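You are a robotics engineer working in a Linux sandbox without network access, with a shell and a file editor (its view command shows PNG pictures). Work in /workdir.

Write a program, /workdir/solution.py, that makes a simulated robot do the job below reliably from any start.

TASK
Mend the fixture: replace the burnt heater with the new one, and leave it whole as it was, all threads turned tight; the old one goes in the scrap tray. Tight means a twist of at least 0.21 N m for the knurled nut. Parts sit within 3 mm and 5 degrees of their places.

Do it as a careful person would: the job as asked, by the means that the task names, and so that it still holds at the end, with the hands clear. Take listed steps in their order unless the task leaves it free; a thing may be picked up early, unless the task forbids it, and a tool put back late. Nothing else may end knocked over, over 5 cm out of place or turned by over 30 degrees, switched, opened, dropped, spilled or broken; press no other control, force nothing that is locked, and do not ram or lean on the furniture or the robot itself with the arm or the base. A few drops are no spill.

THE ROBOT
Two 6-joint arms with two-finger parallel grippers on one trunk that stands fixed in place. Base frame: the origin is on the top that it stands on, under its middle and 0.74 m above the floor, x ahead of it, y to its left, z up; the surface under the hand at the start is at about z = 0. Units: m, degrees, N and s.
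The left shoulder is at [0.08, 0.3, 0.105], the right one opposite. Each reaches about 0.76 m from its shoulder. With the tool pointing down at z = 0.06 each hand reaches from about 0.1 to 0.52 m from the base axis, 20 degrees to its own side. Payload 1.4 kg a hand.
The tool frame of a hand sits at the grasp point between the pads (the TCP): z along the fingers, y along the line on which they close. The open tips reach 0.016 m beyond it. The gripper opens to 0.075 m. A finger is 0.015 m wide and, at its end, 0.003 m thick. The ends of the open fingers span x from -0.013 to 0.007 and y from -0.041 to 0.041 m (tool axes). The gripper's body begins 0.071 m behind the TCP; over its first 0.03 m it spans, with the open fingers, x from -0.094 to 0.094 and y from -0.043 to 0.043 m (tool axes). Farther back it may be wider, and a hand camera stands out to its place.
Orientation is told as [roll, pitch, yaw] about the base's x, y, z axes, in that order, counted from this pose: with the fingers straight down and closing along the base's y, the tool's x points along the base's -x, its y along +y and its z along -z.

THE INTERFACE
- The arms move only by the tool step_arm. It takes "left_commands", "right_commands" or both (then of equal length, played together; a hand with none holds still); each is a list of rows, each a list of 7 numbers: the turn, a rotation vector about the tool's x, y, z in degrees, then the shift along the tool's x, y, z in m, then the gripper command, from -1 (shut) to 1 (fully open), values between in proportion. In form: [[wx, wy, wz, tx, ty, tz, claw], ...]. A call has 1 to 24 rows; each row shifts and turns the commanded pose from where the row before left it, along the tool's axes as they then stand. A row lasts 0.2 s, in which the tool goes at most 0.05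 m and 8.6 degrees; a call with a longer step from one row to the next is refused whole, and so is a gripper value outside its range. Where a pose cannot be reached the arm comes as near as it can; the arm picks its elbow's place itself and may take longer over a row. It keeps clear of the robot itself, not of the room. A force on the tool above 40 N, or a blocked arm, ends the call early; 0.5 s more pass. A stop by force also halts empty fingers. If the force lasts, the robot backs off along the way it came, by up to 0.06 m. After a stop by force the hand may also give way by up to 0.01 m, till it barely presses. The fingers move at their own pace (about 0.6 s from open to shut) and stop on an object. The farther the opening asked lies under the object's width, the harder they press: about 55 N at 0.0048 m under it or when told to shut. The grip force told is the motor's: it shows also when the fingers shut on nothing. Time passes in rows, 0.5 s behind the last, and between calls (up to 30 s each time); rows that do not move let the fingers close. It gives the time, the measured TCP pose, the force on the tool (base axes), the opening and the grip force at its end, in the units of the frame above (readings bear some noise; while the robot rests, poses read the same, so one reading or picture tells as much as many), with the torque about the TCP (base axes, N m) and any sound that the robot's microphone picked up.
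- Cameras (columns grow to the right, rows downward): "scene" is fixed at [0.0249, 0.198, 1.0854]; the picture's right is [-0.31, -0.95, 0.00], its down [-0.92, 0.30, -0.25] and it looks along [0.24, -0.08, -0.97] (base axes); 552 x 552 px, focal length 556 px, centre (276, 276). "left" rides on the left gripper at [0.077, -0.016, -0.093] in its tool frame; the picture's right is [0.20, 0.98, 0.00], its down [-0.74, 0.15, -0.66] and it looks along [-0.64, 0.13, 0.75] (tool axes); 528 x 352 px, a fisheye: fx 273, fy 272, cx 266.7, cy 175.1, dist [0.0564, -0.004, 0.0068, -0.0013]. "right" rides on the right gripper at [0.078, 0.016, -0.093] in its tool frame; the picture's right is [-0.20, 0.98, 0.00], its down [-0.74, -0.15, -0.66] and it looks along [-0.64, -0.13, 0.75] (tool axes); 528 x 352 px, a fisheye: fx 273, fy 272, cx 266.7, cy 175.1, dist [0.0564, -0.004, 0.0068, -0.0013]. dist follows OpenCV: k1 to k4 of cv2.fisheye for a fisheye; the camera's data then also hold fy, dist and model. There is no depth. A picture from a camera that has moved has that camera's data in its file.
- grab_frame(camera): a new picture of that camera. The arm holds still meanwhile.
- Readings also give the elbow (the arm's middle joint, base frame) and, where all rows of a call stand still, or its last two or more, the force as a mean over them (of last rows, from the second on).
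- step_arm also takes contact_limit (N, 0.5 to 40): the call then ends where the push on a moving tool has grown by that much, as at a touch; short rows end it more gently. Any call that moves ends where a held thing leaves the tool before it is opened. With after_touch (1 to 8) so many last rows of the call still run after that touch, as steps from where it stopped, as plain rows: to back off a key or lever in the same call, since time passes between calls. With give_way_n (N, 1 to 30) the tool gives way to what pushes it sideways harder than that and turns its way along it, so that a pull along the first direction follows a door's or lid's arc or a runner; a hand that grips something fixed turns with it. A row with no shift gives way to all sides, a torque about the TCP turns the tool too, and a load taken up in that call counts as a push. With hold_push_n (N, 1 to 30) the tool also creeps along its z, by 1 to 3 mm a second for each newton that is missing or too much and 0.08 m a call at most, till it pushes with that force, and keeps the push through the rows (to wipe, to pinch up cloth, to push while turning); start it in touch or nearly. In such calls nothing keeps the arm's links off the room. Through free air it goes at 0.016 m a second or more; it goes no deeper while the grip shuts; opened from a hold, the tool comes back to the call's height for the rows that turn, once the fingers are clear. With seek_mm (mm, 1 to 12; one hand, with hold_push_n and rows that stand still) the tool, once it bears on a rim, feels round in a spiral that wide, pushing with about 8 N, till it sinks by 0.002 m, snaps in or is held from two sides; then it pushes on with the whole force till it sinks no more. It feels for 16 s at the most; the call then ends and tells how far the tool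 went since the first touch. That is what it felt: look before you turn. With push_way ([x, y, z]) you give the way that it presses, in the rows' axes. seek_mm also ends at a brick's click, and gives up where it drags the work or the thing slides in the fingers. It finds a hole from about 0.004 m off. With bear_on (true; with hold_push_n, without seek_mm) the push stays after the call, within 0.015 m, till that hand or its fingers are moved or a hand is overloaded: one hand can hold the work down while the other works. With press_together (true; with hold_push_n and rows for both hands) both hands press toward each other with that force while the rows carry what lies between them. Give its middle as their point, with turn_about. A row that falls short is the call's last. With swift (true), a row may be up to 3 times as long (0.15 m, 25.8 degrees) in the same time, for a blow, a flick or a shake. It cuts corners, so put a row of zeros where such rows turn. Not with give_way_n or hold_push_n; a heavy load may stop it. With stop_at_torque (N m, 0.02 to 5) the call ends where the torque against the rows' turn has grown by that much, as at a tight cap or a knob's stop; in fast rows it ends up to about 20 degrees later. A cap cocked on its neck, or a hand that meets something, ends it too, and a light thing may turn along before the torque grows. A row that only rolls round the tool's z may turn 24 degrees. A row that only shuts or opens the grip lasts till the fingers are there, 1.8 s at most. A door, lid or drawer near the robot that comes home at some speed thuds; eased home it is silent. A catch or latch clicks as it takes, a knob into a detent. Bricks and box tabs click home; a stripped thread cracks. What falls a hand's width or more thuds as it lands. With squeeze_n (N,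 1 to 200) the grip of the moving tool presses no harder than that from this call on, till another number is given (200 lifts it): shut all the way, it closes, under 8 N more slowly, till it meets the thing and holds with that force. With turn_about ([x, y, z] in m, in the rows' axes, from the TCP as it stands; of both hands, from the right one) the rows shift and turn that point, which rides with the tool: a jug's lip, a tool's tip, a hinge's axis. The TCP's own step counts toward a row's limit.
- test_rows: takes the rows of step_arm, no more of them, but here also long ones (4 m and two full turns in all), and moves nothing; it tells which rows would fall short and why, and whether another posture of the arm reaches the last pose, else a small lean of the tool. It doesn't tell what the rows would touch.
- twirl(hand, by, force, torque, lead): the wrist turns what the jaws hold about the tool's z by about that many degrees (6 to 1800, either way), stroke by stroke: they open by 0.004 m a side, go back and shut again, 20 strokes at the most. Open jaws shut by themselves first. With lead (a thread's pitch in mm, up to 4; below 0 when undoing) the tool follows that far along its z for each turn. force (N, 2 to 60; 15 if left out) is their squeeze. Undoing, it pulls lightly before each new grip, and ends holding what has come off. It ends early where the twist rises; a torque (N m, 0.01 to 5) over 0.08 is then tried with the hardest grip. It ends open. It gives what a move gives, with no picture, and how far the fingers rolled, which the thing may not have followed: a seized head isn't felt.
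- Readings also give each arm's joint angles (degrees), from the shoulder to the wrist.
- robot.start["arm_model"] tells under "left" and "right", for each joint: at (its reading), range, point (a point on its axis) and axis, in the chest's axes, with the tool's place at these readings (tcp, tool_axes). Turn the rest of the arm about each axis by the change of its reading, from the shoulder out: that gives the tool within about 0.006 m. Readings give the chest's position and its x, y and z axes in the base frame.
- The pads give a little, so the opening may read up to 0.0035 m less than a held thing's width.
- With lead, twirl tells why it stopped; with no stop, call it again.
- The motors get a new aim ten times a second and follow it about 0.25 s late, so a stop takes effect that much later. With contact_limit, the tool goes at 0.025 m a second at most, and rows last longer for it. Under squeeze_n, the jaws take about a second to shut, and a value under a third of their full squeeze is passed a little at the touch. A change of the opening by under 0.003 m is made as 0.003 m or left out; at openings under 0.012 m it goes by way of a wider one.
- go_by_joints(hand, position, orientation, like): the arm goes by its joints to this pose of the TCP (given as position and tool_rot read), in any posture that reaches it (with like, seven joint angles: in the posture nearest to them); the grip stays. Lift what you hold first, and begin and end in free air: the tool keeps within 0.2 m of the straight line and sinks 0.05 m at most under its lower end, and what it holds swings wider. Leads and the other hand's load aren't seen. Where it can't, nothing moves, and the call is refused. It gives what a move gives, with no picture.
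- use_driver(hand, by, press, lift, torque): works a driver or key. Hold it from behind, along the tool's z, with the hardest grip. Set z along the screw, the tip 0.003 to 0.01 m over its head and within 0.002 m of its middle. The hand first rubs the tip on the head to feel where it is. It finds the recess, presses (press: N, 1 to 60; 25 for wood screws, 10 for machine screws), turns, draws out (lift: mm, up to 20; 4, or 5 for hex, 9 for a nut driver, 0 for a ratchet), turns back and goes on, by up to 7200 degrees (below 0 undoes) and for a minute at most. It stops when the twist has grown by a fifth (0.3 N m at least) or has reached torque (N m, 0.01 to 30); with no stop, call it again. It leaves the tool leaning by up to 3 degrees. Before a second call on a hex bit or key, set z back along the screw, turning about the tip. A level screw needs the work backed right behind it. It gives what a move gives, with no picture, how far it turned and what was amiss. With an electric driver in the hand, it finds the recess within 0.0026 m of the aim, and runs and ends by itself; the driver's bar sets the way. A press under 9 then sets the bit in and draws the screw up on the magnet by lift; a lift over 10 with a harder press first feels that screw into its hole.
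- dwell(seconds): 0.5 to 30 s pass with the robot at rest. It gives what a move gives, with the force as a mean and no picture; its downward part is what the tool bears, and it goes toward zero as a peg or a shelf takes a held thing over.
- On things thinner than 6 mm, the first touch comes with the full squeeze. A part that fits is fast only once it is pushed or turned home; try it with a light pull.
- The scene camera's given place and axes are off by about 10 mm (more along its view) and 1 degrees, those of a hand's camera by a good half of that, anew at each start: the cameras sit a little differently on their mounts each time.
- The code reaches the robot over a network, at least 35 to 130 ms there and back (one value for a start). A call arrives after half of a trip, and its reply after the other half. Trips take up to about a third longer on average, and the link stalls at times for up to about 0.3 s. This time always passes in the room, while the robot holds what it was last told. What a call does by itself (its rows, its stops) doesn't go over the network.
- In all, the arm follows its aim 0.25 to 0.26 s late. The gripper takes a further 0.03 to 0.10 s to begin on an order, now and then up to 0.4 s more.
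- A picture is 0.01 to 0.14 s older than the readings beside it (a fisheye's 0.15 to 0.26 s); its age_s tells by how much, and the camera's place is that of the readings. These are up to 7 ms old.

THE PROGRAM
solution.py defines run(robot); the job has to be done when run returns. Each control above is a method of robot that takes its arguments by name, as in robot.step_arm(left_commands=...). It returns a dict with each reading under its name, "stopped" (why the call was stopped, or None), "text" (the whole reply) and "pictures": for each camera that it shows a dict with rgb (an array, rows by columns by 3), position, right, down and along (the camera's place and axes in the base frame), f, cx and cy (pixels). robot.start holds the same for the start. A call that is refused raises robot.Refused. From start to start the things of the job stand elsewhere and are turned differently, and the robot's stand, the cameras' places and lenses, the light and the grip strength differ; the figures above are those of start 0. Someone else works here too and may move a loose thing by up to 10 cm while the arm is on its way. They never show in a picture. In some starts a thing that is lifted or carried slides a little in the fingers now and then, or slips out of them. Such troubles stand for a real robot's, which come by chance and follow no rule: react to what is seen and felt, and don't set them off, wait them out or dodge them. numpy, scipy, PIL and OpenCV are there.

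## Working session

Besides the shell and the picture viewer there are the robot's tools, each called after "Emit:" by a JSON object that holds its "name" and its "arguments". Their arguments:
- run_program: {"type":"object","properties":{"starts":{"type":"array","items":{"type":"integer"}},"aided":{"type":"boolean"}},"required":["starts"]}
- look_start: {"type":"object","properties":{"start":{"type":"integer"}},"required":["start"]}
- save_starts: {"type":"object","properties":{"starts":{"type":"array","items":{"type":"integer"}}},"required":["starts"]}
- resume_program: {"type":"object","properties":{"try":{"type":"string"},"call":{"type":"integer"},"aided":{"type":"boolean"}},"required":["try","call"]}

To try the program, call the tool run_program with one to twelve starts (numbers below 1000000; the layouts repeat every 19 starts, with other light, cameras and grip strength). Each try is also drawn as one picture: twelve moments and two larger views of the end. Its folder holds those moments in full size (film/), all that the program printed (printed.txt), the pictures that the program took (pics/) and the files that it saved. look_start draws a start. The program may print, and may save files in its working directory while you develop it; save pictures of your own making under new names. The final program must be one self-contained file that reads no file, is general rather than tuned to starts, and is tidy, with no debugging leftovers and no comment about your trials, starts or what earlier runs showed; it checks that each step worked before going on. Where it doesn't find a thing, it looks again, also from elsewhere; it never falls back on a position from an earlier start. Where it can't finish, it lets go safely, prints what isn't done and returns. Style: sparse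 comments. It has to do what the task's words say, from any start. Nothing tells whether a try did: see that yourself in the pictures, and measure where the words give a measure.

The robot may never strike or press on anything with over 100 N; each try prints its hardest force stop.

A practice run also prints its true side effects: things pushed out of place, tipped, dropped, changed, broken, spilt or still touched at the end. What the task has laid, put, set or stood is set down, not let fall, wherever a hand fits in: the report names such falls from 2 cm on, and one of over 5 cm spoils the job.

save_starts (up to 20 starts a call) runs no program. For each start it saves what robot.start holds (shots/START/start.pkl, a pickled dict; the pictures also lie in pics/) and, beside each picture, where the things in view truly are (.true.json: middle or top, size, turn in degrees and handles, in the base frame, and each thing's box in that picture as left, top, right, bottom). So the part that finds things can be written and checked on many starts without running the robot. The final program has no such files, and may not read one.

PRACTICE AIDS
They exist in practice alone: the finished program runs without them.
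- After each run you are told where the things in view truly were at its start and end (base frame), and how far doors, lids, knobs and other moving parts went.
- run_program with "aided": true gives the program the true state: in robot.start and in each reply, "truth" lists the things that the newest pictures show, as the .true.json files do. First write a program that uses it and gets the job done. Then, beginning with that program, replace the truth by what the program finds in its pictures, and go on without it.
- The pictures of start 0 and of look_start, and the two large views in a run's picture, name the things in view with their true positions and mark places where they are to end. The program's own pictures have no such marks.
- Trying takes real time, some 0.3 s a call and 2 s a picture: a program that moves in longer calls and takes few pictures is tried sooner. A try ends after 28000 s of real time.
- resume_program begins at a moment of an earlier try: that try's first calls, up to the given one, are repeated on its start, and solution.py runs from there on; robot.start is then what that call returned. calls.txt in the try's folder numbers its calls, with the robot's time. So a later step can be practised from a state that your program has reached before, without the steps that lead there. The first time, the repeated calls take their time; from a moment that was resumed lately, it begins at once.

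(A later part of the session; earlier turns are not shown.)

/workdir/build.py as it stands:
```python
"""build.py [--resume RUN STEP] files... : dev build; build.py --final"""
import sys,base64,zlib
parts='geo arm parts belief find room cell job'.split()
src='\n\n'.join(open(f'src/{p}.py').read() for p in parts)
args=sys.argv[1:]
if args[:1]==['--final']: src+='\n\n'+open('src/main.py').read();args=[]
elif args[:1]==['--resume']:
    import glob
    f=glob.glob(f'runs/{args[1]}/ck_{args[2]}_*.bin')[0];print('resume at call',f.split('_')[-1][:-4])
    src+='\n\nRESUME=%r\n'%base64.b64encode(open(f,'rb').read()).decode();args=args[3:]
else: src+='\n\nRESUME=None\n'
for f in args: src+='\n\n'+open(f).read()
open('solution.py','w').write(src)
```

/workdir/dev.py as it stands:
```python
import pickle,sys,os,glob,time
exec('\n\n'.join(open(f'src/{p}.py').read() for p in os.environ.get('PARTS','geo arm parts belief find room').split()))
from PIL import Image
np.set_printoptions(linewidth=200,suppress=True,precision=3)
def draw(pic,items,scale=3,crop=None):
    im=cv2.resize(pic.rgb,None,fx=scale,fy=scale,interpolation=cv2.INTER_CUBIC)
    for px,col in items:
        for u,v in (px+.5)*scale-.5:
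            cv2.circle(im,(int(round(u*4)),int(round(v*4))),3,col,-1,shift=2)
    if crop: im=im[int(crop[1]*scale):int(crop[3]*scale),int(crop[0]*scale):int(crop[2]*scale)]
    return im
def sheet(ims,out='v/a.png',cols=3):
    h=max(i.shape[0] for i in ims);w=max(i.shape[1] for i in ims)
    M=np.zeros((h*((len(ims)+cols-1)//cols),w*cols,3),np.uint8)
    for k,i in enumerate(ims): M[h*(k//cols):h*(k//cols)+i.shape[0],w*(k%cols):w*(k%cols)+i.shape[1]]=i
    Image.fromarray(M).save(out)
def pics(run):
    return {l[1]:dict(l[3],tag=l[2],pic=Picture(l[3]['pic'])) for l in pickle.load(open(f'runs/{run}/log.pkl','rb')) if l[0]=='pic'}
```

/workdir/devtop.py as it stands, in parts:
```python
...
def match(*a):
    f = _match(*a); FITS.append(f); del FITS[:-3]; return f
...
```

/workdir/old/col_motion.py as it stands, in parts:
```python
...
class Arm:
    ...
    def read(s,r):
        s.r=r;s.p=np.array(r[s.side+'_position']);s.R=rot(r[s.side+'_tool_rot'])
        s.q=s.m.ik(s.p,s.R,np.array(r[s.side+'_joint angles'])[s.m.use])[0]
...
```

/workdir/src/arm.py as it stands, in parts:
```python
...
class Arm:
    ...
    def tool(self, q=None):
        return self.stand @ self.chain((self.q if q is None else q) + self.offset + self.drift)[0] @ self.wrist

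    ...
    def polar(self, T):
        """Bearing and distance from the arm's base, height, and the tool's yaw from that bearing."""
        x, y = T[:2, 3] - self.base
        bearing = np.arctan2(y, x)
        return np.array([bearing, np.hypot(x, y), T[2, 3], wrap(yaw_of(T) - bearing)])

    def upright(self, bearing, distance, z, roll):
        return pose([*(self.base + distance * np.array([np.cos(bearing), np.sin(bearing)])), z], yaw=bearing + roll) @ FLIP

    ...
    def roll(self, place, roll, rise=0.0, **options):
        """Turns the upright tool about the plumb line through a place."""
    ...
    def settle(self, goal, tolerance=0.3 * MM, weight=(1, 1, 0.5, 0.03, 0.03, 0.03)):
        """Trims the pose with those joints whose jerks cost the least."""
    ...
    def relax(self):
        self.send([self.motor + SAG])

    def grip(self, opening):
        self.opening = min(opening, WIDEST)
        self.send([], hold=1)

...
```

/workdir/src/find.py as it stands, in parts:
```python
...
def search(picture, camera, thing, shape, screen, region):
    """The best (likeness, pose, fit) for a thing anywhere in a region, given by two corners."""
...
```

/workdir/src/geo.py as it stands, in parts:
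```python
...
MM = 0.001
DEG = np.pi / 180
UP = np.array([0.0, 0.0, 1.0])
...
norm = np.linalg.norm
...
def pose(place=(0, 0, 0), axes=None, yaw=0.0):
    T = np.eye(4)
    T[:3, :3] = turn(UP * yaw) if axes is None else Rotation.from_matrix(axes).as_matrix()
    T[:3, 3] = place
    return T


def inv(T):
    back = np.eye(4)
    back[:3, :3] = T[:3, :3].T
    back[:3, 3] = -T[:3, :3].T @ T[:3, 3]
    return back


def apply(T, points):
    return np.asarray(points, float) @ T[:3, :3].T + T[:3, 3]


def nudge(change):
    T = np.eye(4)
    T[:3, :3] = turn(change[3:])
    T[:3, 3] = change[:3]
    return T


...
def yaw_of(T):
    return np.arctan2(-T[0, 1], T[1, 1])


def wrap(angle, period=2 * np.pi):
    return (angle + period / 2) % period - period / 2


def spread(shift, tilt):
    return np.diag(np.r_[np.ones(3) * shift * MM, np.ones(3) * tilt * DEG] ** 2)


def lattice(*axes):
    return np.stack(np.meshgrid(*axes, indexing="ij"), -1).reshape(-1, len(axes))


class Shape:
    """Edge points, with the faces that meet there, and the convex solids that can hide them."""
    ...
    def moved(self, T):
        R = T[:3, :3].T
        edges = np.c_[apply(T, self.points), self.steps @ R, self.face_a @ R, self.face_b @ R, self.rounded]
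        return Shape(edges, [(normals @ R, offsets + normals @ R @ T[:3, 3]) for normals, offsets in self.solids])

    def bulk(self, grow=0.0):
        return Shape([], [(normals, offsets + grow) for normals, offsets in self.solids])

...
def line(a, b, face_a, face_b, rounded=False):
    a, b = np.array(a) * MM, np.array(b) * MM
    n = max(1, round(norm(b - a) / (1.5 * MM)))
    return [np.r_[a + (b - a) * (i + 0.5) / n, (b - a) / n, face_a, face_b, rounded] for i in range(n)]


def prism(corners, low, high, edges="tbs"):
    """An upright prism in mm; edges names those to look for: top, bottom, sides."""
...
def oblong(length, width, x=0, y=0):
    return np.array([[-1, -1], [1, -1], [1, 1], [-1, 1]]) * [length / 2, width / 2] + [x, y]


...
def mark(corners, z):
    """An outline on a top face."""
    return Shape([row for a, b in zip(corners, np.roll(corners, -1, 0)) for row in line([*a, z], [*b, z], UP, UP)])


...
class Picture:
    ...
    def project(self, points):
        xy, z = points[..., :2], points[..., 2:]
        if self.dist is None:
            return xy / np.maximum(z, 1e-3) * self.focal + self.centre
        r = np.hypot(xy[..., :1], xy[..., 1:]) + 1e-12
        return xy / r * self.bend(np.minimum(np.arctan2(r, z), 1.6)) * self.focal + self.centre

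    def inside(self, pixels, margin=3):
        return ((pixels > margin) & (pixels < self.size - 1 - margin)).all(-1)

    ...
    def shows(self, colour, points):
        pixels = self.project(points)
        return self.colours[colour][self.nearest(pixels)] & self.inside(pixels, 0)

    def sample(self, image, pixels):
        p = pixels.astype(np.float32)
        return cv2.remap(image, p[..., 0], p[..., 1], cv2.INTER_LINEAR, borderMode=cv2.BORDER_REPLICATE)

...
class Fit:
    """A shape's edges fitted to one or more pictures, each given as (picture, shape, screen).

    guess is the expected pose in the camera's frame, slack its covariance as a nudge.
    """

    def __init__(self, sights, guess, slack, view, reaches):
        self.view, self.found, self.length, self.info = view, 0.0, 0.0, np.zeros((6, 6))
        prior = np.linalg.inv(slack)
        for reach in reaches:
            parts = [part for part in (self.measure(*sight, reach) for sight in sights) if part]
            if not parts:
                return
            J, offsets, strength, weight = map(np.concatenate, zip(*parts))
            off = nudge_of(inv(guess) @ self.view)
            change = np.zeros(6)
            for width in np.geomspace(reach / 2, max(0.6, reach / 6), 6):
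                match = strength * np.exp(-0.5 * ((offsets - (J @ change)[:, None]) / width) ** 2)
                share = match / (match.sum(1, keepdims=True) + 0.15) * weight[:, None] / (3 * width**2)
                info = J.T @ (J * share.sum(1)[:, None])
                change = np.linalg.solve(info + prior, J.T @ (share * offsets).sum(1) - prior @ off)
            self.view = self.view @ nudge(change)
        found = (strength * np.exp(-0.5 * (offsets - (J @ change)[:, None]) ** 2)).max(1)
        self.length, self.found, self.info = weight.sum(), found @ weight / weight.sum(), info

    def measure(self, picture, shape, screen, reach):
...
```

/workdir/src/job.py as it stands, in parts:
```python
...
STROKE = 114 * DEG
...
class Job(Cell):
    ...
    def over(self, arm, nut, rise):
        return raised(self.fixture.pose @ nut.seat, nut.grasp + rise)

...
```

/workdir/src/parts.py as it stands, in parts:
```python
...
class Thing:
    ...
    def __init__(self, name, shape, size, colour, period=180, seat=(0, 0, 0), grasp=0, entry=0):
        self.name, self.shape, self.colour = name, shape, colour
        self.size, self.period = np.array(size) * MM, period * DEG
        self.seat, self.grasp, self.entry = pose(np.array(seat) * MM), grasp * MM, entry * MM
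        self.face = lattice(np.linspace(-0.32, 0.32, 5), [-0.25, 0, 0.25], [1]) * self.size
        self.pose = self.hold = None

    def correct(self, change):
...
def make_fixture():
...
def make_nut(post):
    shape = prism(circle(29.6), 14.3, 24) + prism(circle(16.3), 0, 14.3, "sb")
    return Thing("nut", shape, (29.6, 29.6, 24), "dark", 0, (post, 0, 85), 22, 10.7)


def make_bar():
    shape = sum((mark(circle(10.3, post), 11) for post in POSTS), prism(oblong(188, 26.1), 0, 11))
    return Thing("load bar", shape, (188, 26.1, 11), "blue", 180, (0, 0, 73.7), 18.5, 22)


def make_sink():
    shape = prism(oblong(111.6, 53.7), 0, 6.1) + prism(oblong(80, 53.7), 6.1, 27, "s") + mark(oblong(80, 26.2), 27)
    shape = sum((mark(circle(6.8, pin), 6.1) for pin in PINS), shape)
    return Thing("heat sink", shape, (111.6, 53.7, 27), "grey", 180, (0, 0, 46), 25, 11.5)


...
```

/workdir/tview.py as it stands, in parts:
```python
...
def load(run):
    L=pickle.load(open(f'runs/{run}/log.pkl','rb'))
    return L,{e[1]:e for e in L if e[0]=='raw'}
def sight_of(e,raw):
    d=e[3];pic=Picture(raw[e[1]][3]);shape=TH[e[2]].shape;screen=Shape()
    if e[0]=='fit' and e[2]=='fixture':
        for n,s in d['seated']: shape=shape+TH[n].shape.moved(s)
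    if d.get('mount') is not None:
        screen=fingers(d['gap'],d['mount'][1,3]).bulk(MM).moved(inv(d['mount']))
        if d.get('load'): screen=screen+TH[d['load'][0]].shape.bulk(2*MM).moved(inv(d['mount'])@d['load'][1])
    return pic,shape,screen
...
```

View /workdir/v/a.png

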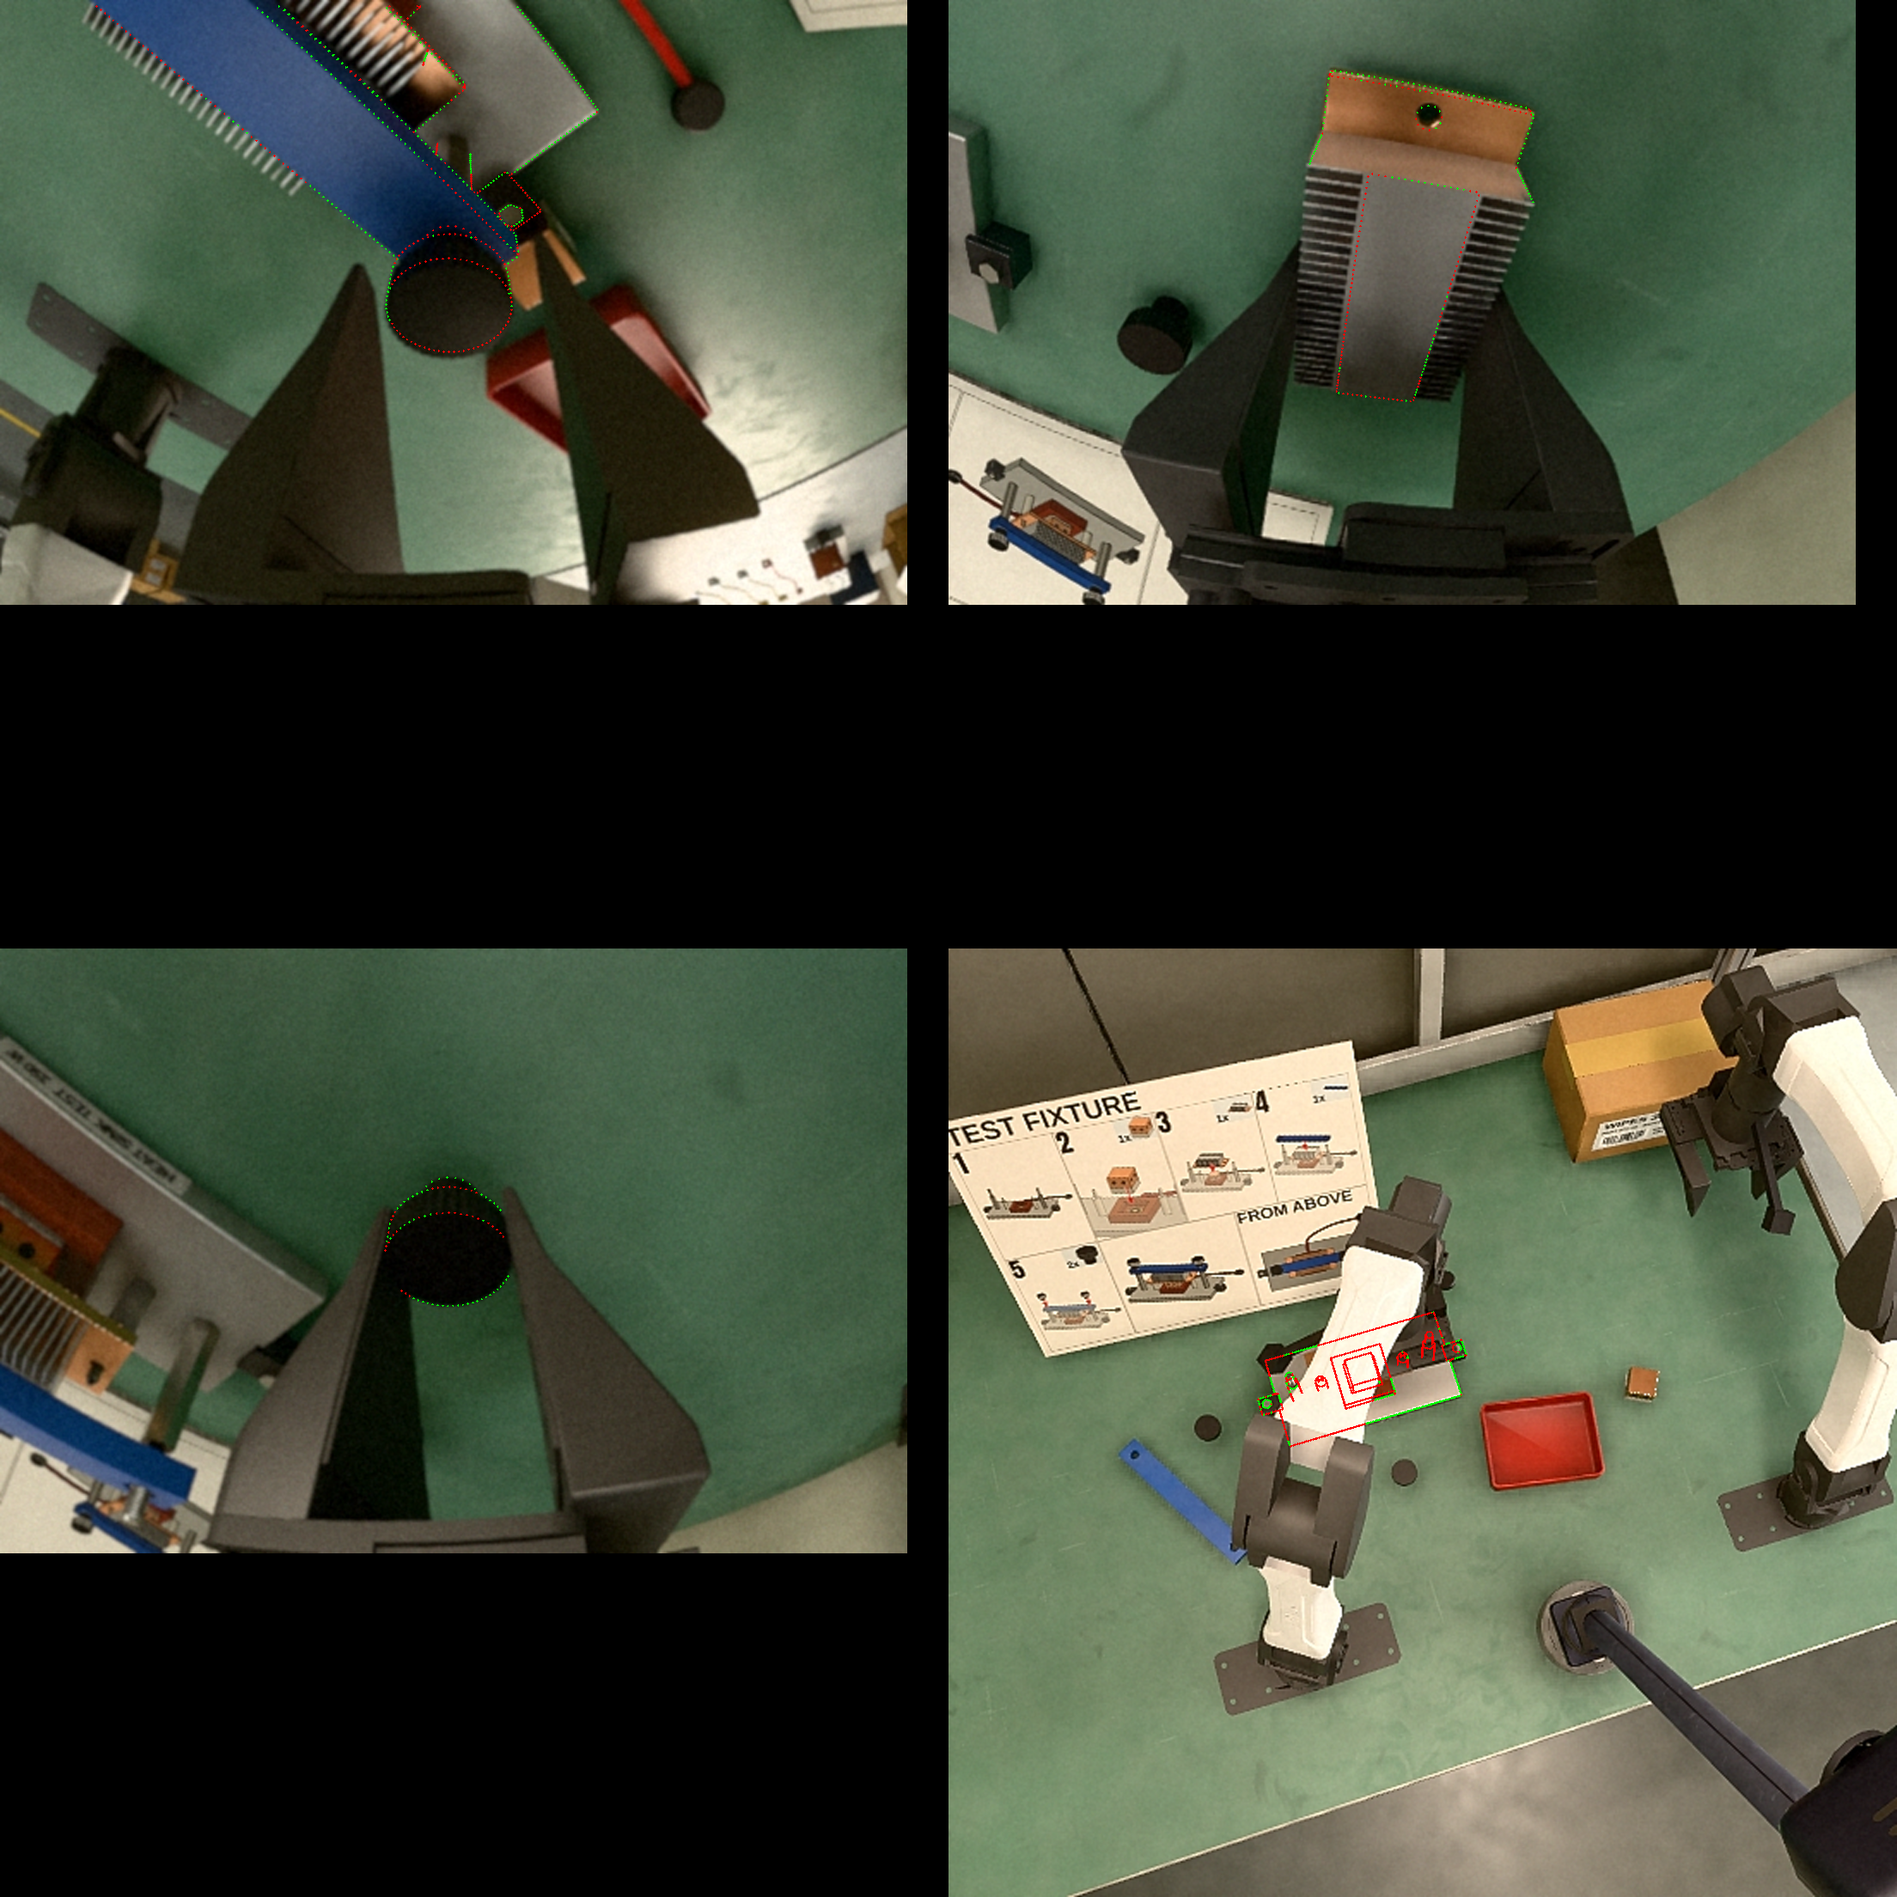

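```bash
cd /workdir && cat > tnull.py <<'EOF'
import sys,collections
runs=sys.argv[1:];sys.argv=sys.argv[:1]
src=open('tview.py').read().split("if __name__")[0];exec(src)
rng=np.random.default_rng(0);N=collections.defaultdict(list);P=collections.defaultdict(list)
for run in runs:
    L,raw=load(run)
    for e in L:
        if e[0] not in('fit','hold') or raw[e[1]][2]=='scene' or e[3]['found']<.3: continue
        if e[2]=='fixture' and rng.random()>.25: continue
        s=sight_of(e,raw);v=e[3]['view'];key=(e[2],e[0])
        slack=np.diag(np.square([2*MM,2*MM,1*MM,.3*DEG,.3*DEG,2*DEG])) if e[2]!='fixture' else spread(1,.3)
        f=match([s],v,slack)
        if f.length<(60 if e[2]=='fixture' else 15): continue
        P[key].append(f.found)
        for k in range(2):
            a=rng.random()*6.28;r=rng.uniform(12,30)*MM
            g=match([s],v@pose([r*np.cos(a),r*np.sin(a),0]),slack)
            if norm((inv(v)@g.view)[:3,3])>.004 and g.length>(60 if e[2]=='fixture' else 15): N[key].append(g.found)
for k in sorted(P): print(k,len(P[k]),'true',np.percentile(P[k],[0,10,50]).round(2),'null',np.percentile(N[k],[50,90,97,100]).round(2))
EOF
time python3 tnull.py 012_start3 012_start5 012_start8 012_start12 012_start18
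```

```text
('burnt heater', 'fit') 13 true [0.57 0.58 0.67] null [0.13 0.29 0.36 0.38]
('burnt heater', 'hold') 19 true [0.47 0.48 0.6 ] null [0.19 0.33 0.39 0.42]
('fixture', 'fit') 78 true [0.43 0.57 0.64] null [0.13 0.35 0.49 0.74]
('heat sink', 'fit') 20 true [0.43 0.47 0.54] null [0.24 0.38 0.41 0.45]
('heat sink', 'hold') 30 true [0.35 0.36 0.42] null [0.24 0.32 0.38 0.43]
('load bar', 'fit') 20 true [0.76 0.79 0.84] null [0.52 0.75 0.77 0.81]
('load bar', 'hold') 30 true [0.62 0.65 0.77] null [0.36 0.71 0.76 0.78]
('new heater', 'fit') 16 true [0.58 0.61 0.67] null [0.14 0.31 0.34 0.37]
('new heater', 'hold') 26 true [0.66 0.7  0.77] null [0.26 0.39 0.43 0.46]
('nut', 'fit') 26 true [0.53 0.58 0.68] null [0.03 0.09 0.16 0.21]
('nut', 'hold') 40 true [0.43 0.46 0.53] null [0.09 0.18 0.19 0.2 ]
('tray', 'fit') 5 true [0.78 0.79 0.84] null [0.53 0.66 0.73 0.76]
real	1m52.753s
user	1m51.966s
sys	0m0.640s
```

```bash
cd /workdir && python3 - <<'EOF'
import re
p=open('src/parts.py').read()
p=p.replace("""        self.pose = self.hold = None
""","""        self.core = shape.points - (shape.points - UP * self.size / 2) * 4 * MM / self.size
        self.pose = self.hold = None
""")
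p=p.replace("""    shape = prism(oblong(111.6, 53.7), 0, 6.1) + prism(oblong(80, 53.7), 6.1, 27, "s") + mark(oblong(80, 26.2), 27)
""","""    shape = prism(oblong(111.6, 53.7), 0, 6.1) + prism(oblong(80, 53.7), 6.1, 27, "s")
    shape += Shape([row for x in (-40, 40) for row in line([x, -26.8, 27], [x, 26.8, 27], UP, [np.sign(x), 0, 0])])
""")
open('src/parts.py','w').write(p)
t=open('tnull.py').read()
t=t.replace("P[key].append(f.found)","bare=lambda f:s[0].shows('bare',apply(f.view,TH[e[2]].core)).sum()/max(1,s[0].inside(s[0].project(apply(f.view,TH[e[2]].core))).sum())\n        P[key].append((f.found,bare(f)))")
t=t.replace("N[key].append(g.found)","N[key].append((g.found,bare(g),norm((inv(v)@g.view)[:3,3])))")
t=t.replace("if e[2]=='fixture' and rng.random()>.25: continue","if e[2]=='fixture': continue")
t=t.split("for k in sorted(P)")[0]+"""for k in sorted(P):
    p,n=np.array(P[k]),np.array(N[k]);print(k,len(p),'true found',np.percentile(p[:,0],[0,10,50]).round(2),'bare',np.percentile(p[:,1],[50,90,100]).round(2),'null passing',[tuple(x.round(3).tolist()) for x in n if x[0]>.35 and x[1]<.08],'of',len(n))
"""
open('tnull.py','w').write(t)
EOF
time python3 tnull.py 012_start3 012_start5 012_start8 012_start12 012_start18
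```

```text
('burnt heater', 'fit') 13 true found [0.57 0.58 0.67] bare [0. 0. 0.] null passing [(0.401, 0.049, 0.005), (0.505, 0.0, 0.005)] of 25
('burnt heater', 'hold') 19 true found [0.47 0.48 0.6 ] bare [0. 0. 0.] null passing [(0.351, 0.0, 0.025)] of 38
('heat sink', 'fit') 20 true found [0.49 0.56 0.65] bare [0. 0. 0.] null passing [] of 39
('heat sink', 'hold') 30 true found [0.32 0.41 0.51] bare [0.   0.   0.06] null passing [] of 59
('load bar', 'fit') 20 true found [0.76 0.79 0.84] bare [0. 0. 0.] null passing [(0.787, 0.0, 0.019), (0.715, 0.0, 0.02), (0.816, 0.0, 0.011), (0.816, 0.0, 0.011), (0.786, 0.0, 0.025), (0.779, 0.04, 0.01), (0.826, 0.0, 0.019), (0.718, 0.0, 0.024), (0.734, 0.0, 0.012), (0.741, 0.034, 0.009), (0.706, 0.0, 0.029), (0.819, 0.0, 0.019)] of 38
('load bar', 'hold') 30 true found [0.62 0.65 0.77] bare [0. 0. 0.] null passing [(0.602, 0.0, 0.013), (0.649, 0.079, 0.019), (0.72, 0.04, 0.012), (0.563, 0.0, 0.02), (0.545, 0.0, 0.018), (0.712, 0.0, 0.012), (0.536, 0.0, 0.012), (0.674, 0.0, 0.012), (0.725, 0.0, 0.019), (0.589, 0.041, 0.012), (0.62, 0.0, 0.02), (0.626, 0.0, 0.026), (0.649, 0.0, 0.019), (0.741, 0.0, 0.017), (0.604, 0.009, 0.019), (0.744, 0.0, 0.012), (0.578, 0.076, 0.019), (0.751, 0.0, 0.028), (0.363, 0.057, 0.032), (0.573, 0.0, 0.01), (0.548, 0.036, 0.01), (0.592, 0.07, 0.018), (0.54, 0.0, 0.012), (0.775, 0.0, 0.018)] of 58
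('new heater', 'fit') 16 true found [0.58 0.61 0.67] bare [0. 0. 0.] null passing [(0.487, 0.0, 0.013)] of 29
('new heater', 'hold') 26 true found [0.66 0.7  0.77] bare [0. 0. 0.] null passing [(0.377, 0.0, 0.031), (0.375, 0.0, 0.031), (0.386, 0.0, 0.02), (0.407, 0.0, 0.01)] of 51
('nut', 'fit') 26 true found [0.53 0.58 0.68] bare [0.   0.   0.01] null passing [] of 50
('nut', 'hold') 40 true found [0.43 0.46 0.53] bare [0. 0. 0.] null passing [] of 77
('tray', 'fit') 5 true found [0.78 0.79 0.84] bare [0. 0. 0.] null passing [(0.634, 0.0, 0.008), (0.76, 0.0, 0.018), (0.76, 0.0, 0.018)] of 9
real	1m37.982s
user	1m37.422s
sys	0m0.491s
```

```bash
cd /workdir && python3 - <<'EOF'
p=open('src/geo.py').read()
p=p.replace("""        self.length, self.found, self.info = weight.sum(), found @ weight / weight.sum(), info
""","""        bearing = weight[:, None] * (J[:, :2] ** 2 / (J[:, :3] ** 2).sum(1, keepdims=True) + 0.02)
        self.length, self.found, self.info = weight.sum(), min(found @ bearing / bearing.sum(0)), info
""")
p=p.replace("""    guess is the expected pose in the camera's frame, slack its covariance as a nudge.
""","""    guess is the expected pose in the camera's frame, slack its covariance as a nudge;
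    found is the share that shows of the edges which fix the shape along its x, or along its y if that is less.
""")
open('src/geo.py','w').write(p)
t=open('tnull.py').read()
t=t.replace("if e[2]=='fixture': continue","if e[2]=='fixture' and rng.random()>.25: continue").replace("x[0]>.35","x[0]>.3")
open('tnull.py','w').write(t)
EOF
time python3 tnull.py 012_start3 012_start5 012_start8 012_start12 012_start18; cat tfind.py
```

```text
('burnt heater', 'fit') 13 true found [0.5  0.52 0.63] bare [0. 0. 0.] null passing [] of 26
('burnt heater', 'hold') 19 true found [0.36 0.41 0.58] bare [0. 0. 0.] null passing [(0.332, 0.0, 0.01), (0.311, 0.0, 0.01), (0.303, 0.057, 0.011)] of 37
('fixture', 'fit') 78 true found [0.41 0.5  0.6 ] bare [0.   0.02 0.04] null passing [(0.358, 0.0, 0.014), (0.462, 0.0, 0.018)] of 155
('heat sink', 'fit') 20 true found [0.41 0.51 0.64] bare [0. 0. 0.] null passing [] of 38
('heat sink', 'hold') 30 true found [0.29 0.38 0.46] bare [0.   0.   0.06] null passing [(0.33, 0.05, 0.019), (0.35, 0.03, 0.021), (0.304, 0.004, 0.021)] of 59
('load bar', 'fit') 20 true found [0.7  0.7  0.77] bare [0. 0. 0.] null passing [(0.375, 0.0, 0.019)] of 39
('load bar', 'hold') 30 true found [0.35 0.58 0.69] bare [0. 0. 0.] null passing [(0.339, 0.041, 0.02), (0.353, 0.0, 0.011), (0.351, 0.0, 0.012), (0.365, 0.0, 0.019), (0.578, 0.0, 0.005), (0.407, 0.0, 0.011), (0.369, 0.0, 0.02), (0.411, 0.0, 0.011), (0.387, 0.0, 0.018), (0.317, 0.057, 0.02), (0.346, 0.045, 0.02)] of 60
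('new heater', 'fit') 16 true found [0.51 0.52 0.59] bare [0. 0. 0.] null passing [] of 31
('new heater', 'hold') 26 true found [0.44 0.48 0.58] bare [0. 0. 0.] null passing [(0.422, 0.0, 0.018), (0.332, 0.0, 0.025), (0.31, 0.0, 0.015), (0.326, 0.0, 0.01), (0.315, 0.0, 0.025), (0.342, 0.0, 0.022), (0.301, 0.0, 0.011), (0.328, 0.0, 0.026), (0.4, 0.0, 0.012)] of 51
('nut', 'fit') 26 true found [0.45 0.51 0.61] bare [0.   0.   0.01] null passing [] of 52
('nut', 'hold') 40 true found [0.4  0.41 0.5 ] bare [0. 0. 0.] null passing [] of 75
('tray', 'fit') 5 true found [0.77 0.78 0.84] bare [0. 0. 0.] null passing [(0.447, 0.0, 0.02), (0.673, 0.0, 0.018)] of 10
from dev import *
import json
fx=make_fixture();parts=[make_nut(-80),make_nut(80),make_bar(),make_sink()]
whole=sum((p.shape.moved(p.seat) for p in parts),fx.shape)
new=make_heater('new heater','copper');tray=make_tray()
TR={}
for s in range(59):
    for f in sorted(glob.glob(f'shots/{s}/pics/*.true.json')):
        for t in json.load(open(f))['things']: TR.setdefault(s%19,{})[t['name']]=t
cam=sys.argv[1]
for s in (range(59) if len(sys.argv)<3 else map(int,sys.argv[2:])):
    st=pickle.load(open(f'shots/{s}/start.pkl','rb'));pic=Picture(st['pictures'][cam]);row=[];t0=time.time()
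    seen={t['name'] for t in json.load(open(f'shots/{s}/pics/000_{cam}.true.json'))['things']}
    for th,sh,n in((fx,whole,'load bar'),(tray,tray.shape,'scrap tray'),(new,new.shape,'new heater')):
        like,P,fit=search(pic,pic.pose,th,sh,Shape(),((0,-.7),(.55,.7)));t=TR[s%19][n]
        if P is None: row.append('%-36s'%('none'+('' if n in seen else ' (hidden)')));continue
        d=norm(P[:2,3]-t['centre'][:2])/MM
        row.append('%.2f f%.2f n%3d d%3d y%3d %-13s'%(like,fit.found,fit.length,d,wrap(yaw_of(P)-t['yaw']*DEG,th.period)/DEG,('WRONG' if d>45 else '')+('' if n in seen else ' hidden')))
    print('%2d'%s,' | '.join(row),'%.1fs'%(time.time()-t0))
real	1m50.678s
user	1m50.065s
sys	0m0.636s
```

```bash
cd /workdir && (python3 tfind.py scene $(seq 0 29) > /tmp/f1.txt & python3 tfind.py scene $(seq 30 58) > /tmp/f2.txt; wait); cat /tmp/f1.txt /tmp/f2.txt | awk -F'|' '{split($1,a," "); split($2,b," "); split($3,c," "); if (a[2]<0.52 || b[1]<0.55 || c[1]<0.55 || $0 ~ /WRONG/) print}' | sed 's/  */ /g'
```

```text
 0 0.69 f0.69 n278 d 16 y 0 | 0.65 f0.65 n 84 d 17 y -1 | 0.53 f0.53 n 27 d 17 y 0 1.1s
 4 0.52 f0.52 n302 d 12 y 0 | 0.29 f0.29 n114 d 14 y 0 | 0.54 f0.54 n 33 d 12 y -1 1.5s
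 8 0.56 f0.56 n300 d 37 y 1 | 0.27 f0.29 n 75 d 51 y-86 WRONG | 0.40 f0.40 n 25 d 36 y 0 1.0s
14 0.65 f0.65 n313 d 12 y 0 | 0.64 f0.64 n 82 d 9 y 0 | 0.49 f0.49 n 29 d 13 y -1 1.3s
16 0.52 f0.52 n276 d 25 y 0 | 0.38 f0.38 n 76 d 32 y 0 | 0.42 f0.42 n 26 d 28 y 3 0.9s
20 0.46 f0.46 n259 d 13 y 0 | 0.02 f0.05 n 96 d 43 y 39 | 0.61 f0.61 n 31 d 17 y 0 0.9s
22 0.61 f0.61 n307 d 13 y 0 | 0.79 f0.79 n137 d 4 y 0 | 0.22 f0.22 n 42 d 41 y 1 1.5s
23 0.57 f0.57 n280 d 32 y -1 | 0.29 f0.29 n 99 d 29 y 0 | 0.57 f0.57 n 30 d 32 y -1 1.1s
27 0.60 f0.60 n334 d 11 y 0 | 0.48 f0.48 n 94 d 17 y -1 | 0.47 f0.47 n 30 d 18 y 0 1.7s
28 0.68 f0.68 n370 d 29 y 0 | 0.34 f0.34 n125 d 23 y 0 | 0.63 f0.63 n 39 d 25 y 0 1.8s
29 0.65 f0.65 n373 d 9 y 0 | 0.53 f0.53 n111 d 7 y 0 | 0.49 f0.49 n 36 d 7 y -2 1.4s
32 0.42 f0.42 n296 d 37 y 1 | 0.04 f0.22 n 64 d111 y 35 WRONG | 0.32 f0.37 n 27 d 43 y 14 2.5s
36 0.42 f0.42 n214 d 14 y 0 | 0.72 f0.72 n 71 d 15 y 1 | 0.54 f0.54 n 27 d 10 y 1 1.0s
37 0.64 f0.64 n337 d 11 y 0 | 0.41 f0.41 n100 d 17 y 0 | 0.76 f0.76 n 31 d 14 y 1 1.3s
41 0.53 f0.53 n306 d 15 y 0 | 0.64 f0.64 n136 d 9 y 1 | 0.25 f0.25 n 35 d188 y 6 WRONG 2.3s
46 0.58 f0.58 n323 d 11 y 0 | 0.32 f0.32 n 92 d 10 y 0 | 0.29 f0.29 n 33 d377 y 23 WRONG 1.4s
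49 0.66 f0.66 n339 d 19 y 0 | 0.76 f0.76 n 87 d 16 y 0 | 0.49 f0.49 n 32 d 17 y 2 1.3s
51 0.56 f0.56 n272 d 26 y 0 | 0.64 f0.64 n 96 d 31 y 1 | 0.11 f0.13 n 35 d 76 y-32 WRONG 1.5s
55 0.44 f0.44 n285 d 33 y 0 | 0.03 f0.06 n 61 d 81 y 41 WRONG | 0.40 f0.40 n 27 d 43 y -4 1.2s
56 0.67 f0.67 n297 d 18 y 0 | 0.33 f0.33 n 88 d 13 y 87 | 0.72 f0.72 n 28 d 15 y 1 1.3s
57 0.69 f0.69 n276 d 27 y 0 | 0.77 f0.77 n 88 d 26 y 0 | 0.48 f0.48 n 28 d 25 y 0 1.5s
```

```bash
cd /workdir && (python3 tfind.py left $(seq 0 37) > /tmp/f1.txt & python3 tfind.py right $(seq 0 37) > /tmp/f2.txt; wait); cat /tmp/f1.txt /tmp/f2.txt | tr '|' '\n' | sed -E 's/^ ?[0-9]+ +([0-9]\.|none)/\1/' | awk '/WRONG/{print "W", $1} !/WRONG/&&!/none/{print "ok", $1}' | sort -k1,1 -k2,2nr | awk '{a[$1]=a[$1]" "$2} END{for(k in a) print k, a[k]}'
```

```text
W  0.44 0.41 0.39 0.37 0.35 0.34 0.32 0.30 0.30 0.29 0.28 0.28 0.28 0.27 0.27 0.26 0.26 0.26 0.26 0.26 0.24 0.24 0.23 0.23 0.23 0.22 0.22 0.21 0.21 0.21 0.21 0.21 0.18 0.18 0.18 0.17 0.17 0.17 0.16 0.16 0.15 0.15 0.15 0.14 0.14 0.14 0.13 0.13 0.12 0.12 0.12 0.11 0.10 0.10 0.09 0.08 0.08 0.07 0.07 0.06 0.06 0.06 0.06 0.05 0.05 0.05 0.05 0.04 0.04 0.03 0.03 0.03 0.03 0.02 0.02 0.02 0.02 0.02 0.02 0.02 0.02 0.01 0.01 0.01 0.01
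ok  0.88 0.85 0.78 0.78 0.75 0.73 0.72 0.72 0.71 0.70 0.69 0.69 0.65 0.65 0.65 0.65 0.64 0.64 0.64 0.63 0.63 0.62 0.61 0.60 0.59 0.59 0.58 0.58 0.58 0.57 0.56 0.56 0.56 0.55 0.54 0.53 0.50 0.49 0.47 0.46 0.46 0.42 0.41 0.40 0.39 0.35 0.33 0.29 0.22 0.08 0.07 0.07 0.06 0.02
```

```bash
cd /workdir && cat > t.py <<'EOF'
from dev import *
import json
fx=make_fixture();parts=[make_nut(-80),make_nut(80),make_bar(),make_sink()]
whole=sum((p.shape.moved(p.seat) for p in parts),fx.shape)
nut=make_nut(0);ims=[]
for s in range(19):
    st=pickle.load(open(f'shots/{s}/start.pkl','rb'));pic=Picture(st['pictures']['scene'])
    like,P,fit=search(pic,pic.pose,fx,whole,Shape(),((0,-.7),(.55,.7)))
    if abs(wrap(yaw_of(P)+np.pi/2))>np.pi/2: P=P@pose(yaw=np.pi)
    F=pic.pose@fit.view
    if abs(wrap(yaw_of(F)+np.pi/2))>np.pi/2: F=F@pose(yaw=np.pi)
    g=lattice(np.arange(200,-200,-1.),np.arange(-200,200,1.))[:,::-1]*MM
    px=pic.project(apply(inv(pic.pose)@F,np.c_[g,np.zeros(len(g))])).reshape(400,400,2)
    ims.append(pic.sample(pic.rgb,px))
    l,N,f=search(pic,pic.pose,nut,nut.shape,whole.bulk().moved(inv(pic.pose)@F),(P[:2,3]-.25,P[:2,3]+.25))
    print(s,round(l,2),N is not None and apply(inv(P),N[:3,3])/MM)
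sheet(ims,cols=5)
EOF
python3 t.py
```

```text
0 0.49 [112.532  -3.078   0.   ]
1 0.41 [115.039  -7.102   0.   ]
2 0.4 [-114.837    1.554    0.   ]
3 0.31 [137.338  84.033   0.   ]
4 0.39 [147.515  79.832   0.   ]
5 0.47 [-114.126   -3.337    0.   ]
6 0.4 [-113.557   -3.906    0.   ]
7 0.38 [-110.48    -2.137    0.   ]
8 0.44 [105.713  -9.677   0.   ]
9 0.38 [-111.642   -2.752    0.   ]
10 0.41 [-114.195    1.124    0.   ]
11 0.47 [-146.707   32.899    0.   ]
12 0.42 [-112.745   -2.384    0.   ]
13 0.45 [-111.256   -0.02     0.   ]
14 0.38 [-108.541   -2.867    0.   ]
15 0.43 [-114.068   -0.935    0.   ]
16 0.48 [-115.188   -4.711    0.   ]
17 0.34 [144.714  87.805   0.   ]
18 0.37 [-118.838   -3.363    0.   ]
```

View /workdir/v/a.png

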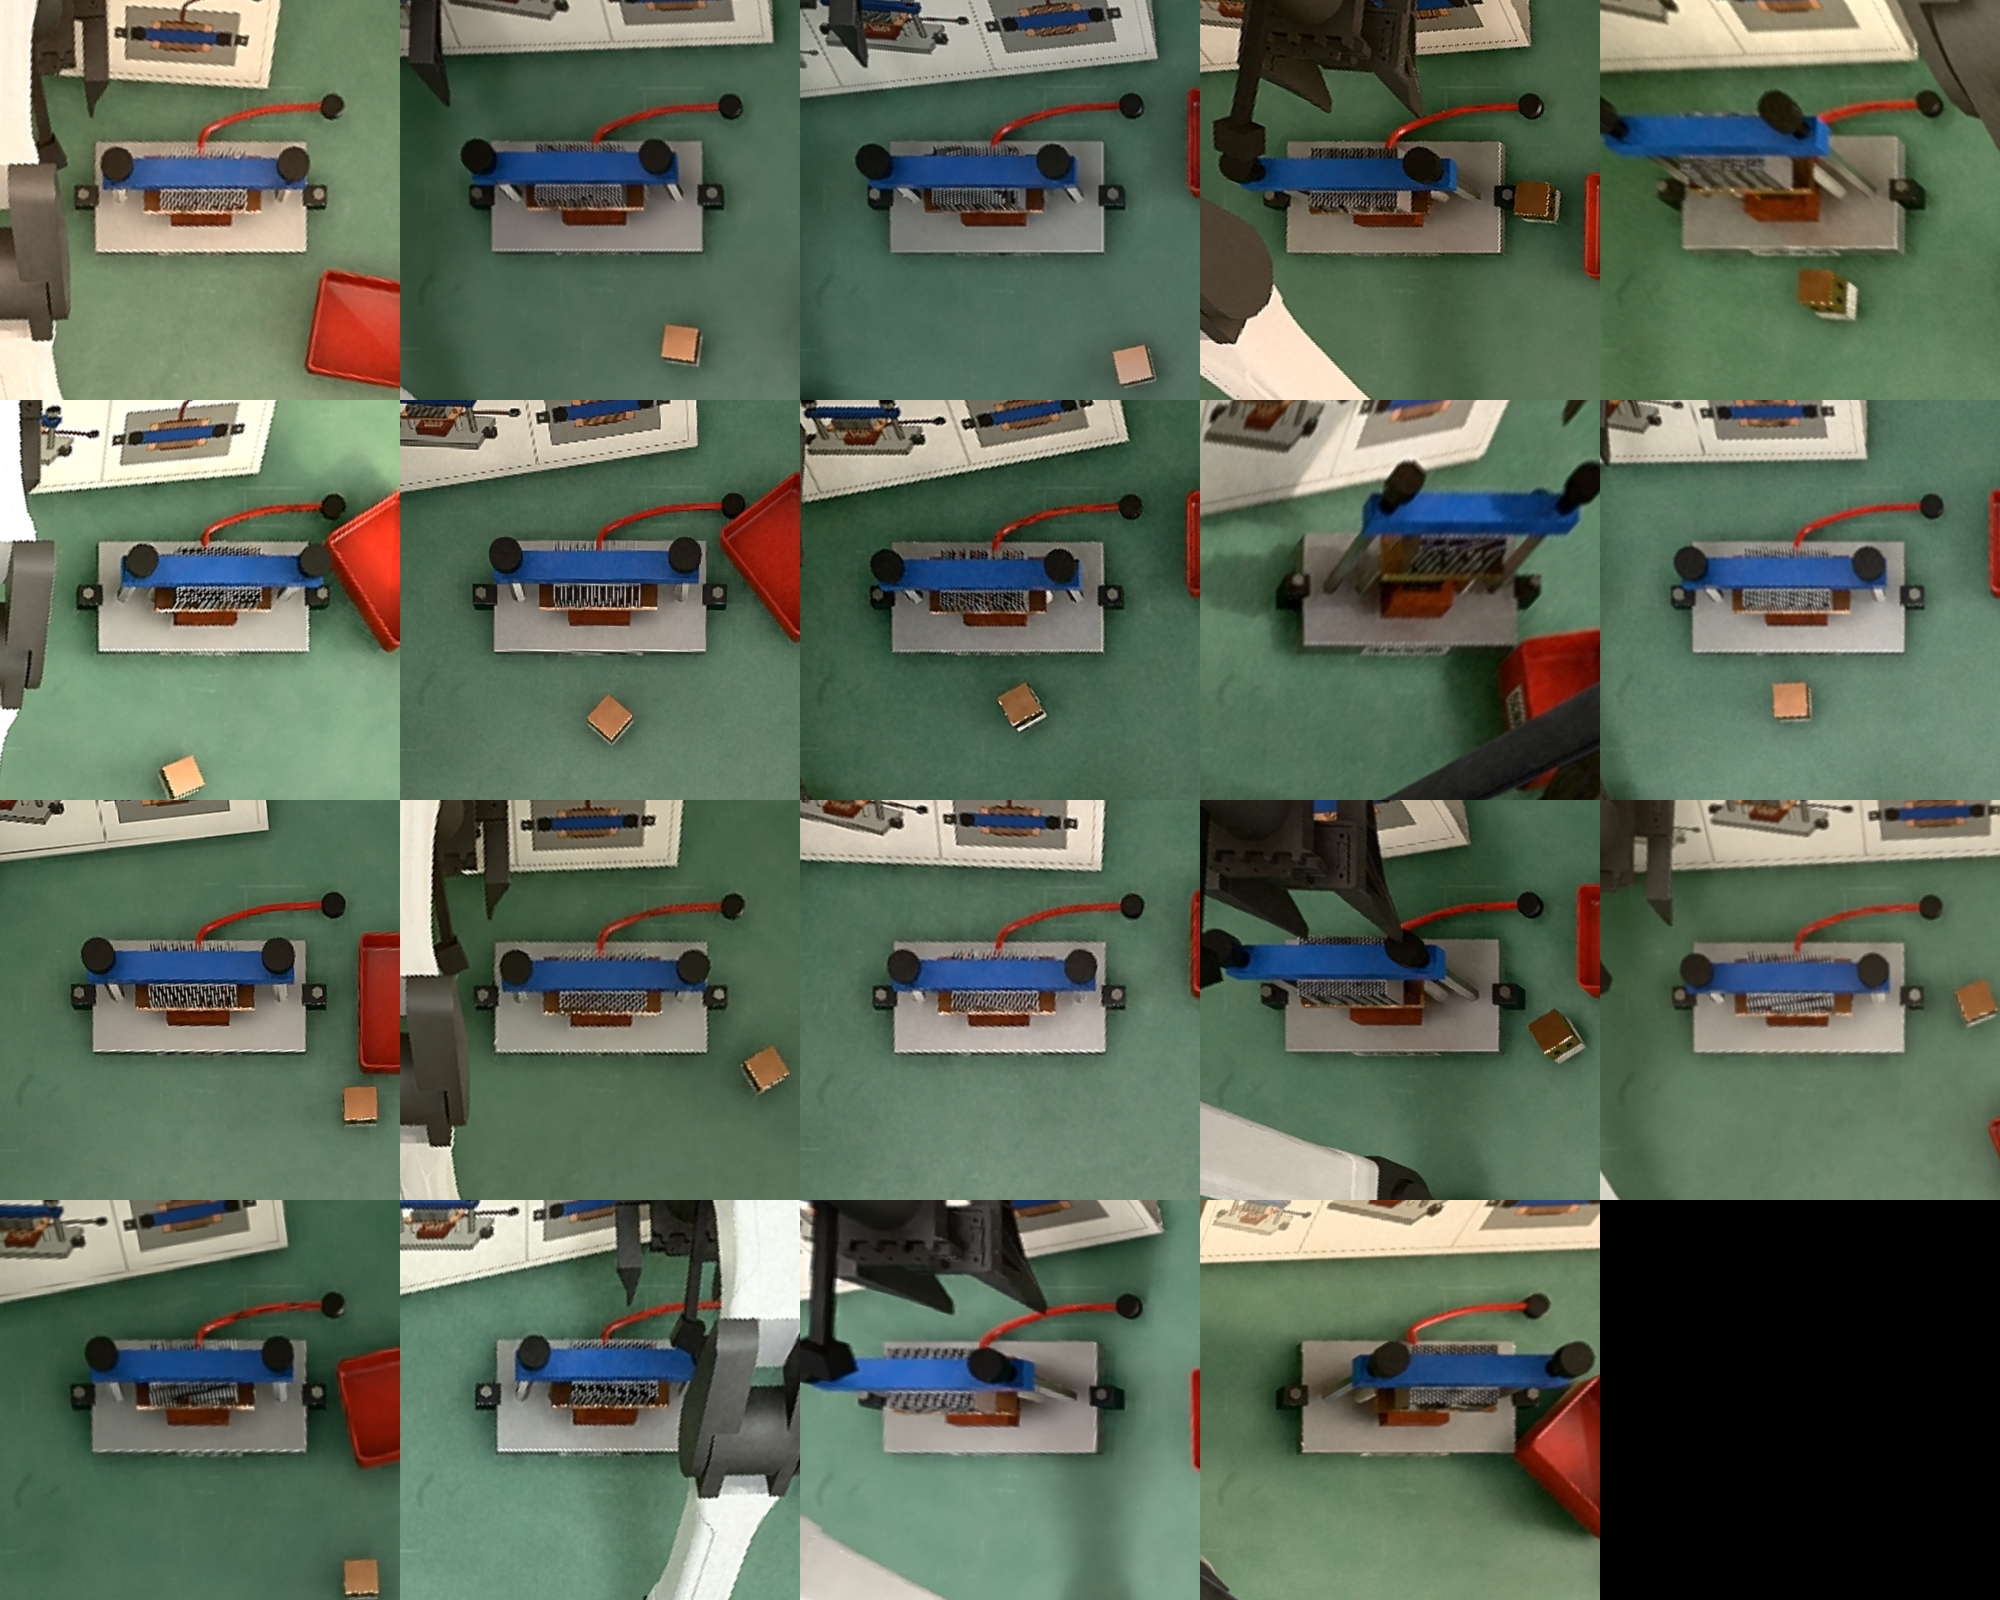

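```bash
cd /workdir && cat > exp4.py <<'EOF'
exec_tell = None
def tell(tag, arm, pic=True):
    s = ''
    r = R.last
    line = f"{tag} roll {arm.polar(arm.tool())[3]/DEG:.1f} lag {(arm.aim-arm.motor)[5]/DEG:.2f} z {arm.tool()[2,3]/MM:.1f} Tz {r[arm.name+'_torque'][2]} gap {arm.gap}"
    if pic:
        T = R.grab_frame(camera=arm.name)['truth']
        s = [(t['centre'][2], t['yaw'], t['tilt']) for t in T if ('nut' in t['name']) and t['centre'][2] > .05]
    print(R.n, line, s)
def work(self, name):
    arm, nut = self.arms[1], self.nuts[1]
    place = self.over(arm, nut, 0)
    arm.grip(0)
    for limit in (0.2, 0.3, 0.12):
        arm.roll(place, STROKE, free=False); tell('undone', arm)
        arm.grip(0.045); arm.roll(place, 40 * DEG); arm.settle(arm.upright(*arm.polar(place)[:3], 40 * DEG), 1.2 * MM); arm.grip(0)
        arm.roll(place, -STROKE, free=False); tell('part', arm)
        arm.grip(0.045); arm.roll(place, STROKE); print('drag', R.last['right_torque'][2]); arm.settle(arm.upright(*arm.polar(place)[:3], STROKE), 1.2 * MM); arm.grip(0)
        try: arm.roll(place, -STROKE, free=False, stop_at_torque=limit)
        except Mishap as m: print('stop:', m); print([l for l in R.last['text'].split('\n') if not l.startswith(('left', 'right', 'chest'))])
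        tell('stopped', arm)
        for k in range(3):
            arm.roll(place, arm.polar(arm.tool())[3] - 5 * DEG, free=False); tell('inc', arm)
        arm.relax(); arm.grip(0.045); arm.roll(place, -STROKE); arm.settle(arm.upright(*arm.polar(place)[:3], -STROKE), 1.2 * MM); arm.grip(0)
EOF
python3 build.py --resume 014_start3 A devtop.py exp4.py; tail -3 runs/014_start3/calls.txt; head -2 runs/014_start3/calls.txt
```

```text
resume at call 592
631 1152.8 s grab_frame
632 1154.2 s step_arm
633 1154.3 s grab_frame
1 0.2 s grab_frame
2 4.0 s step_arm
```

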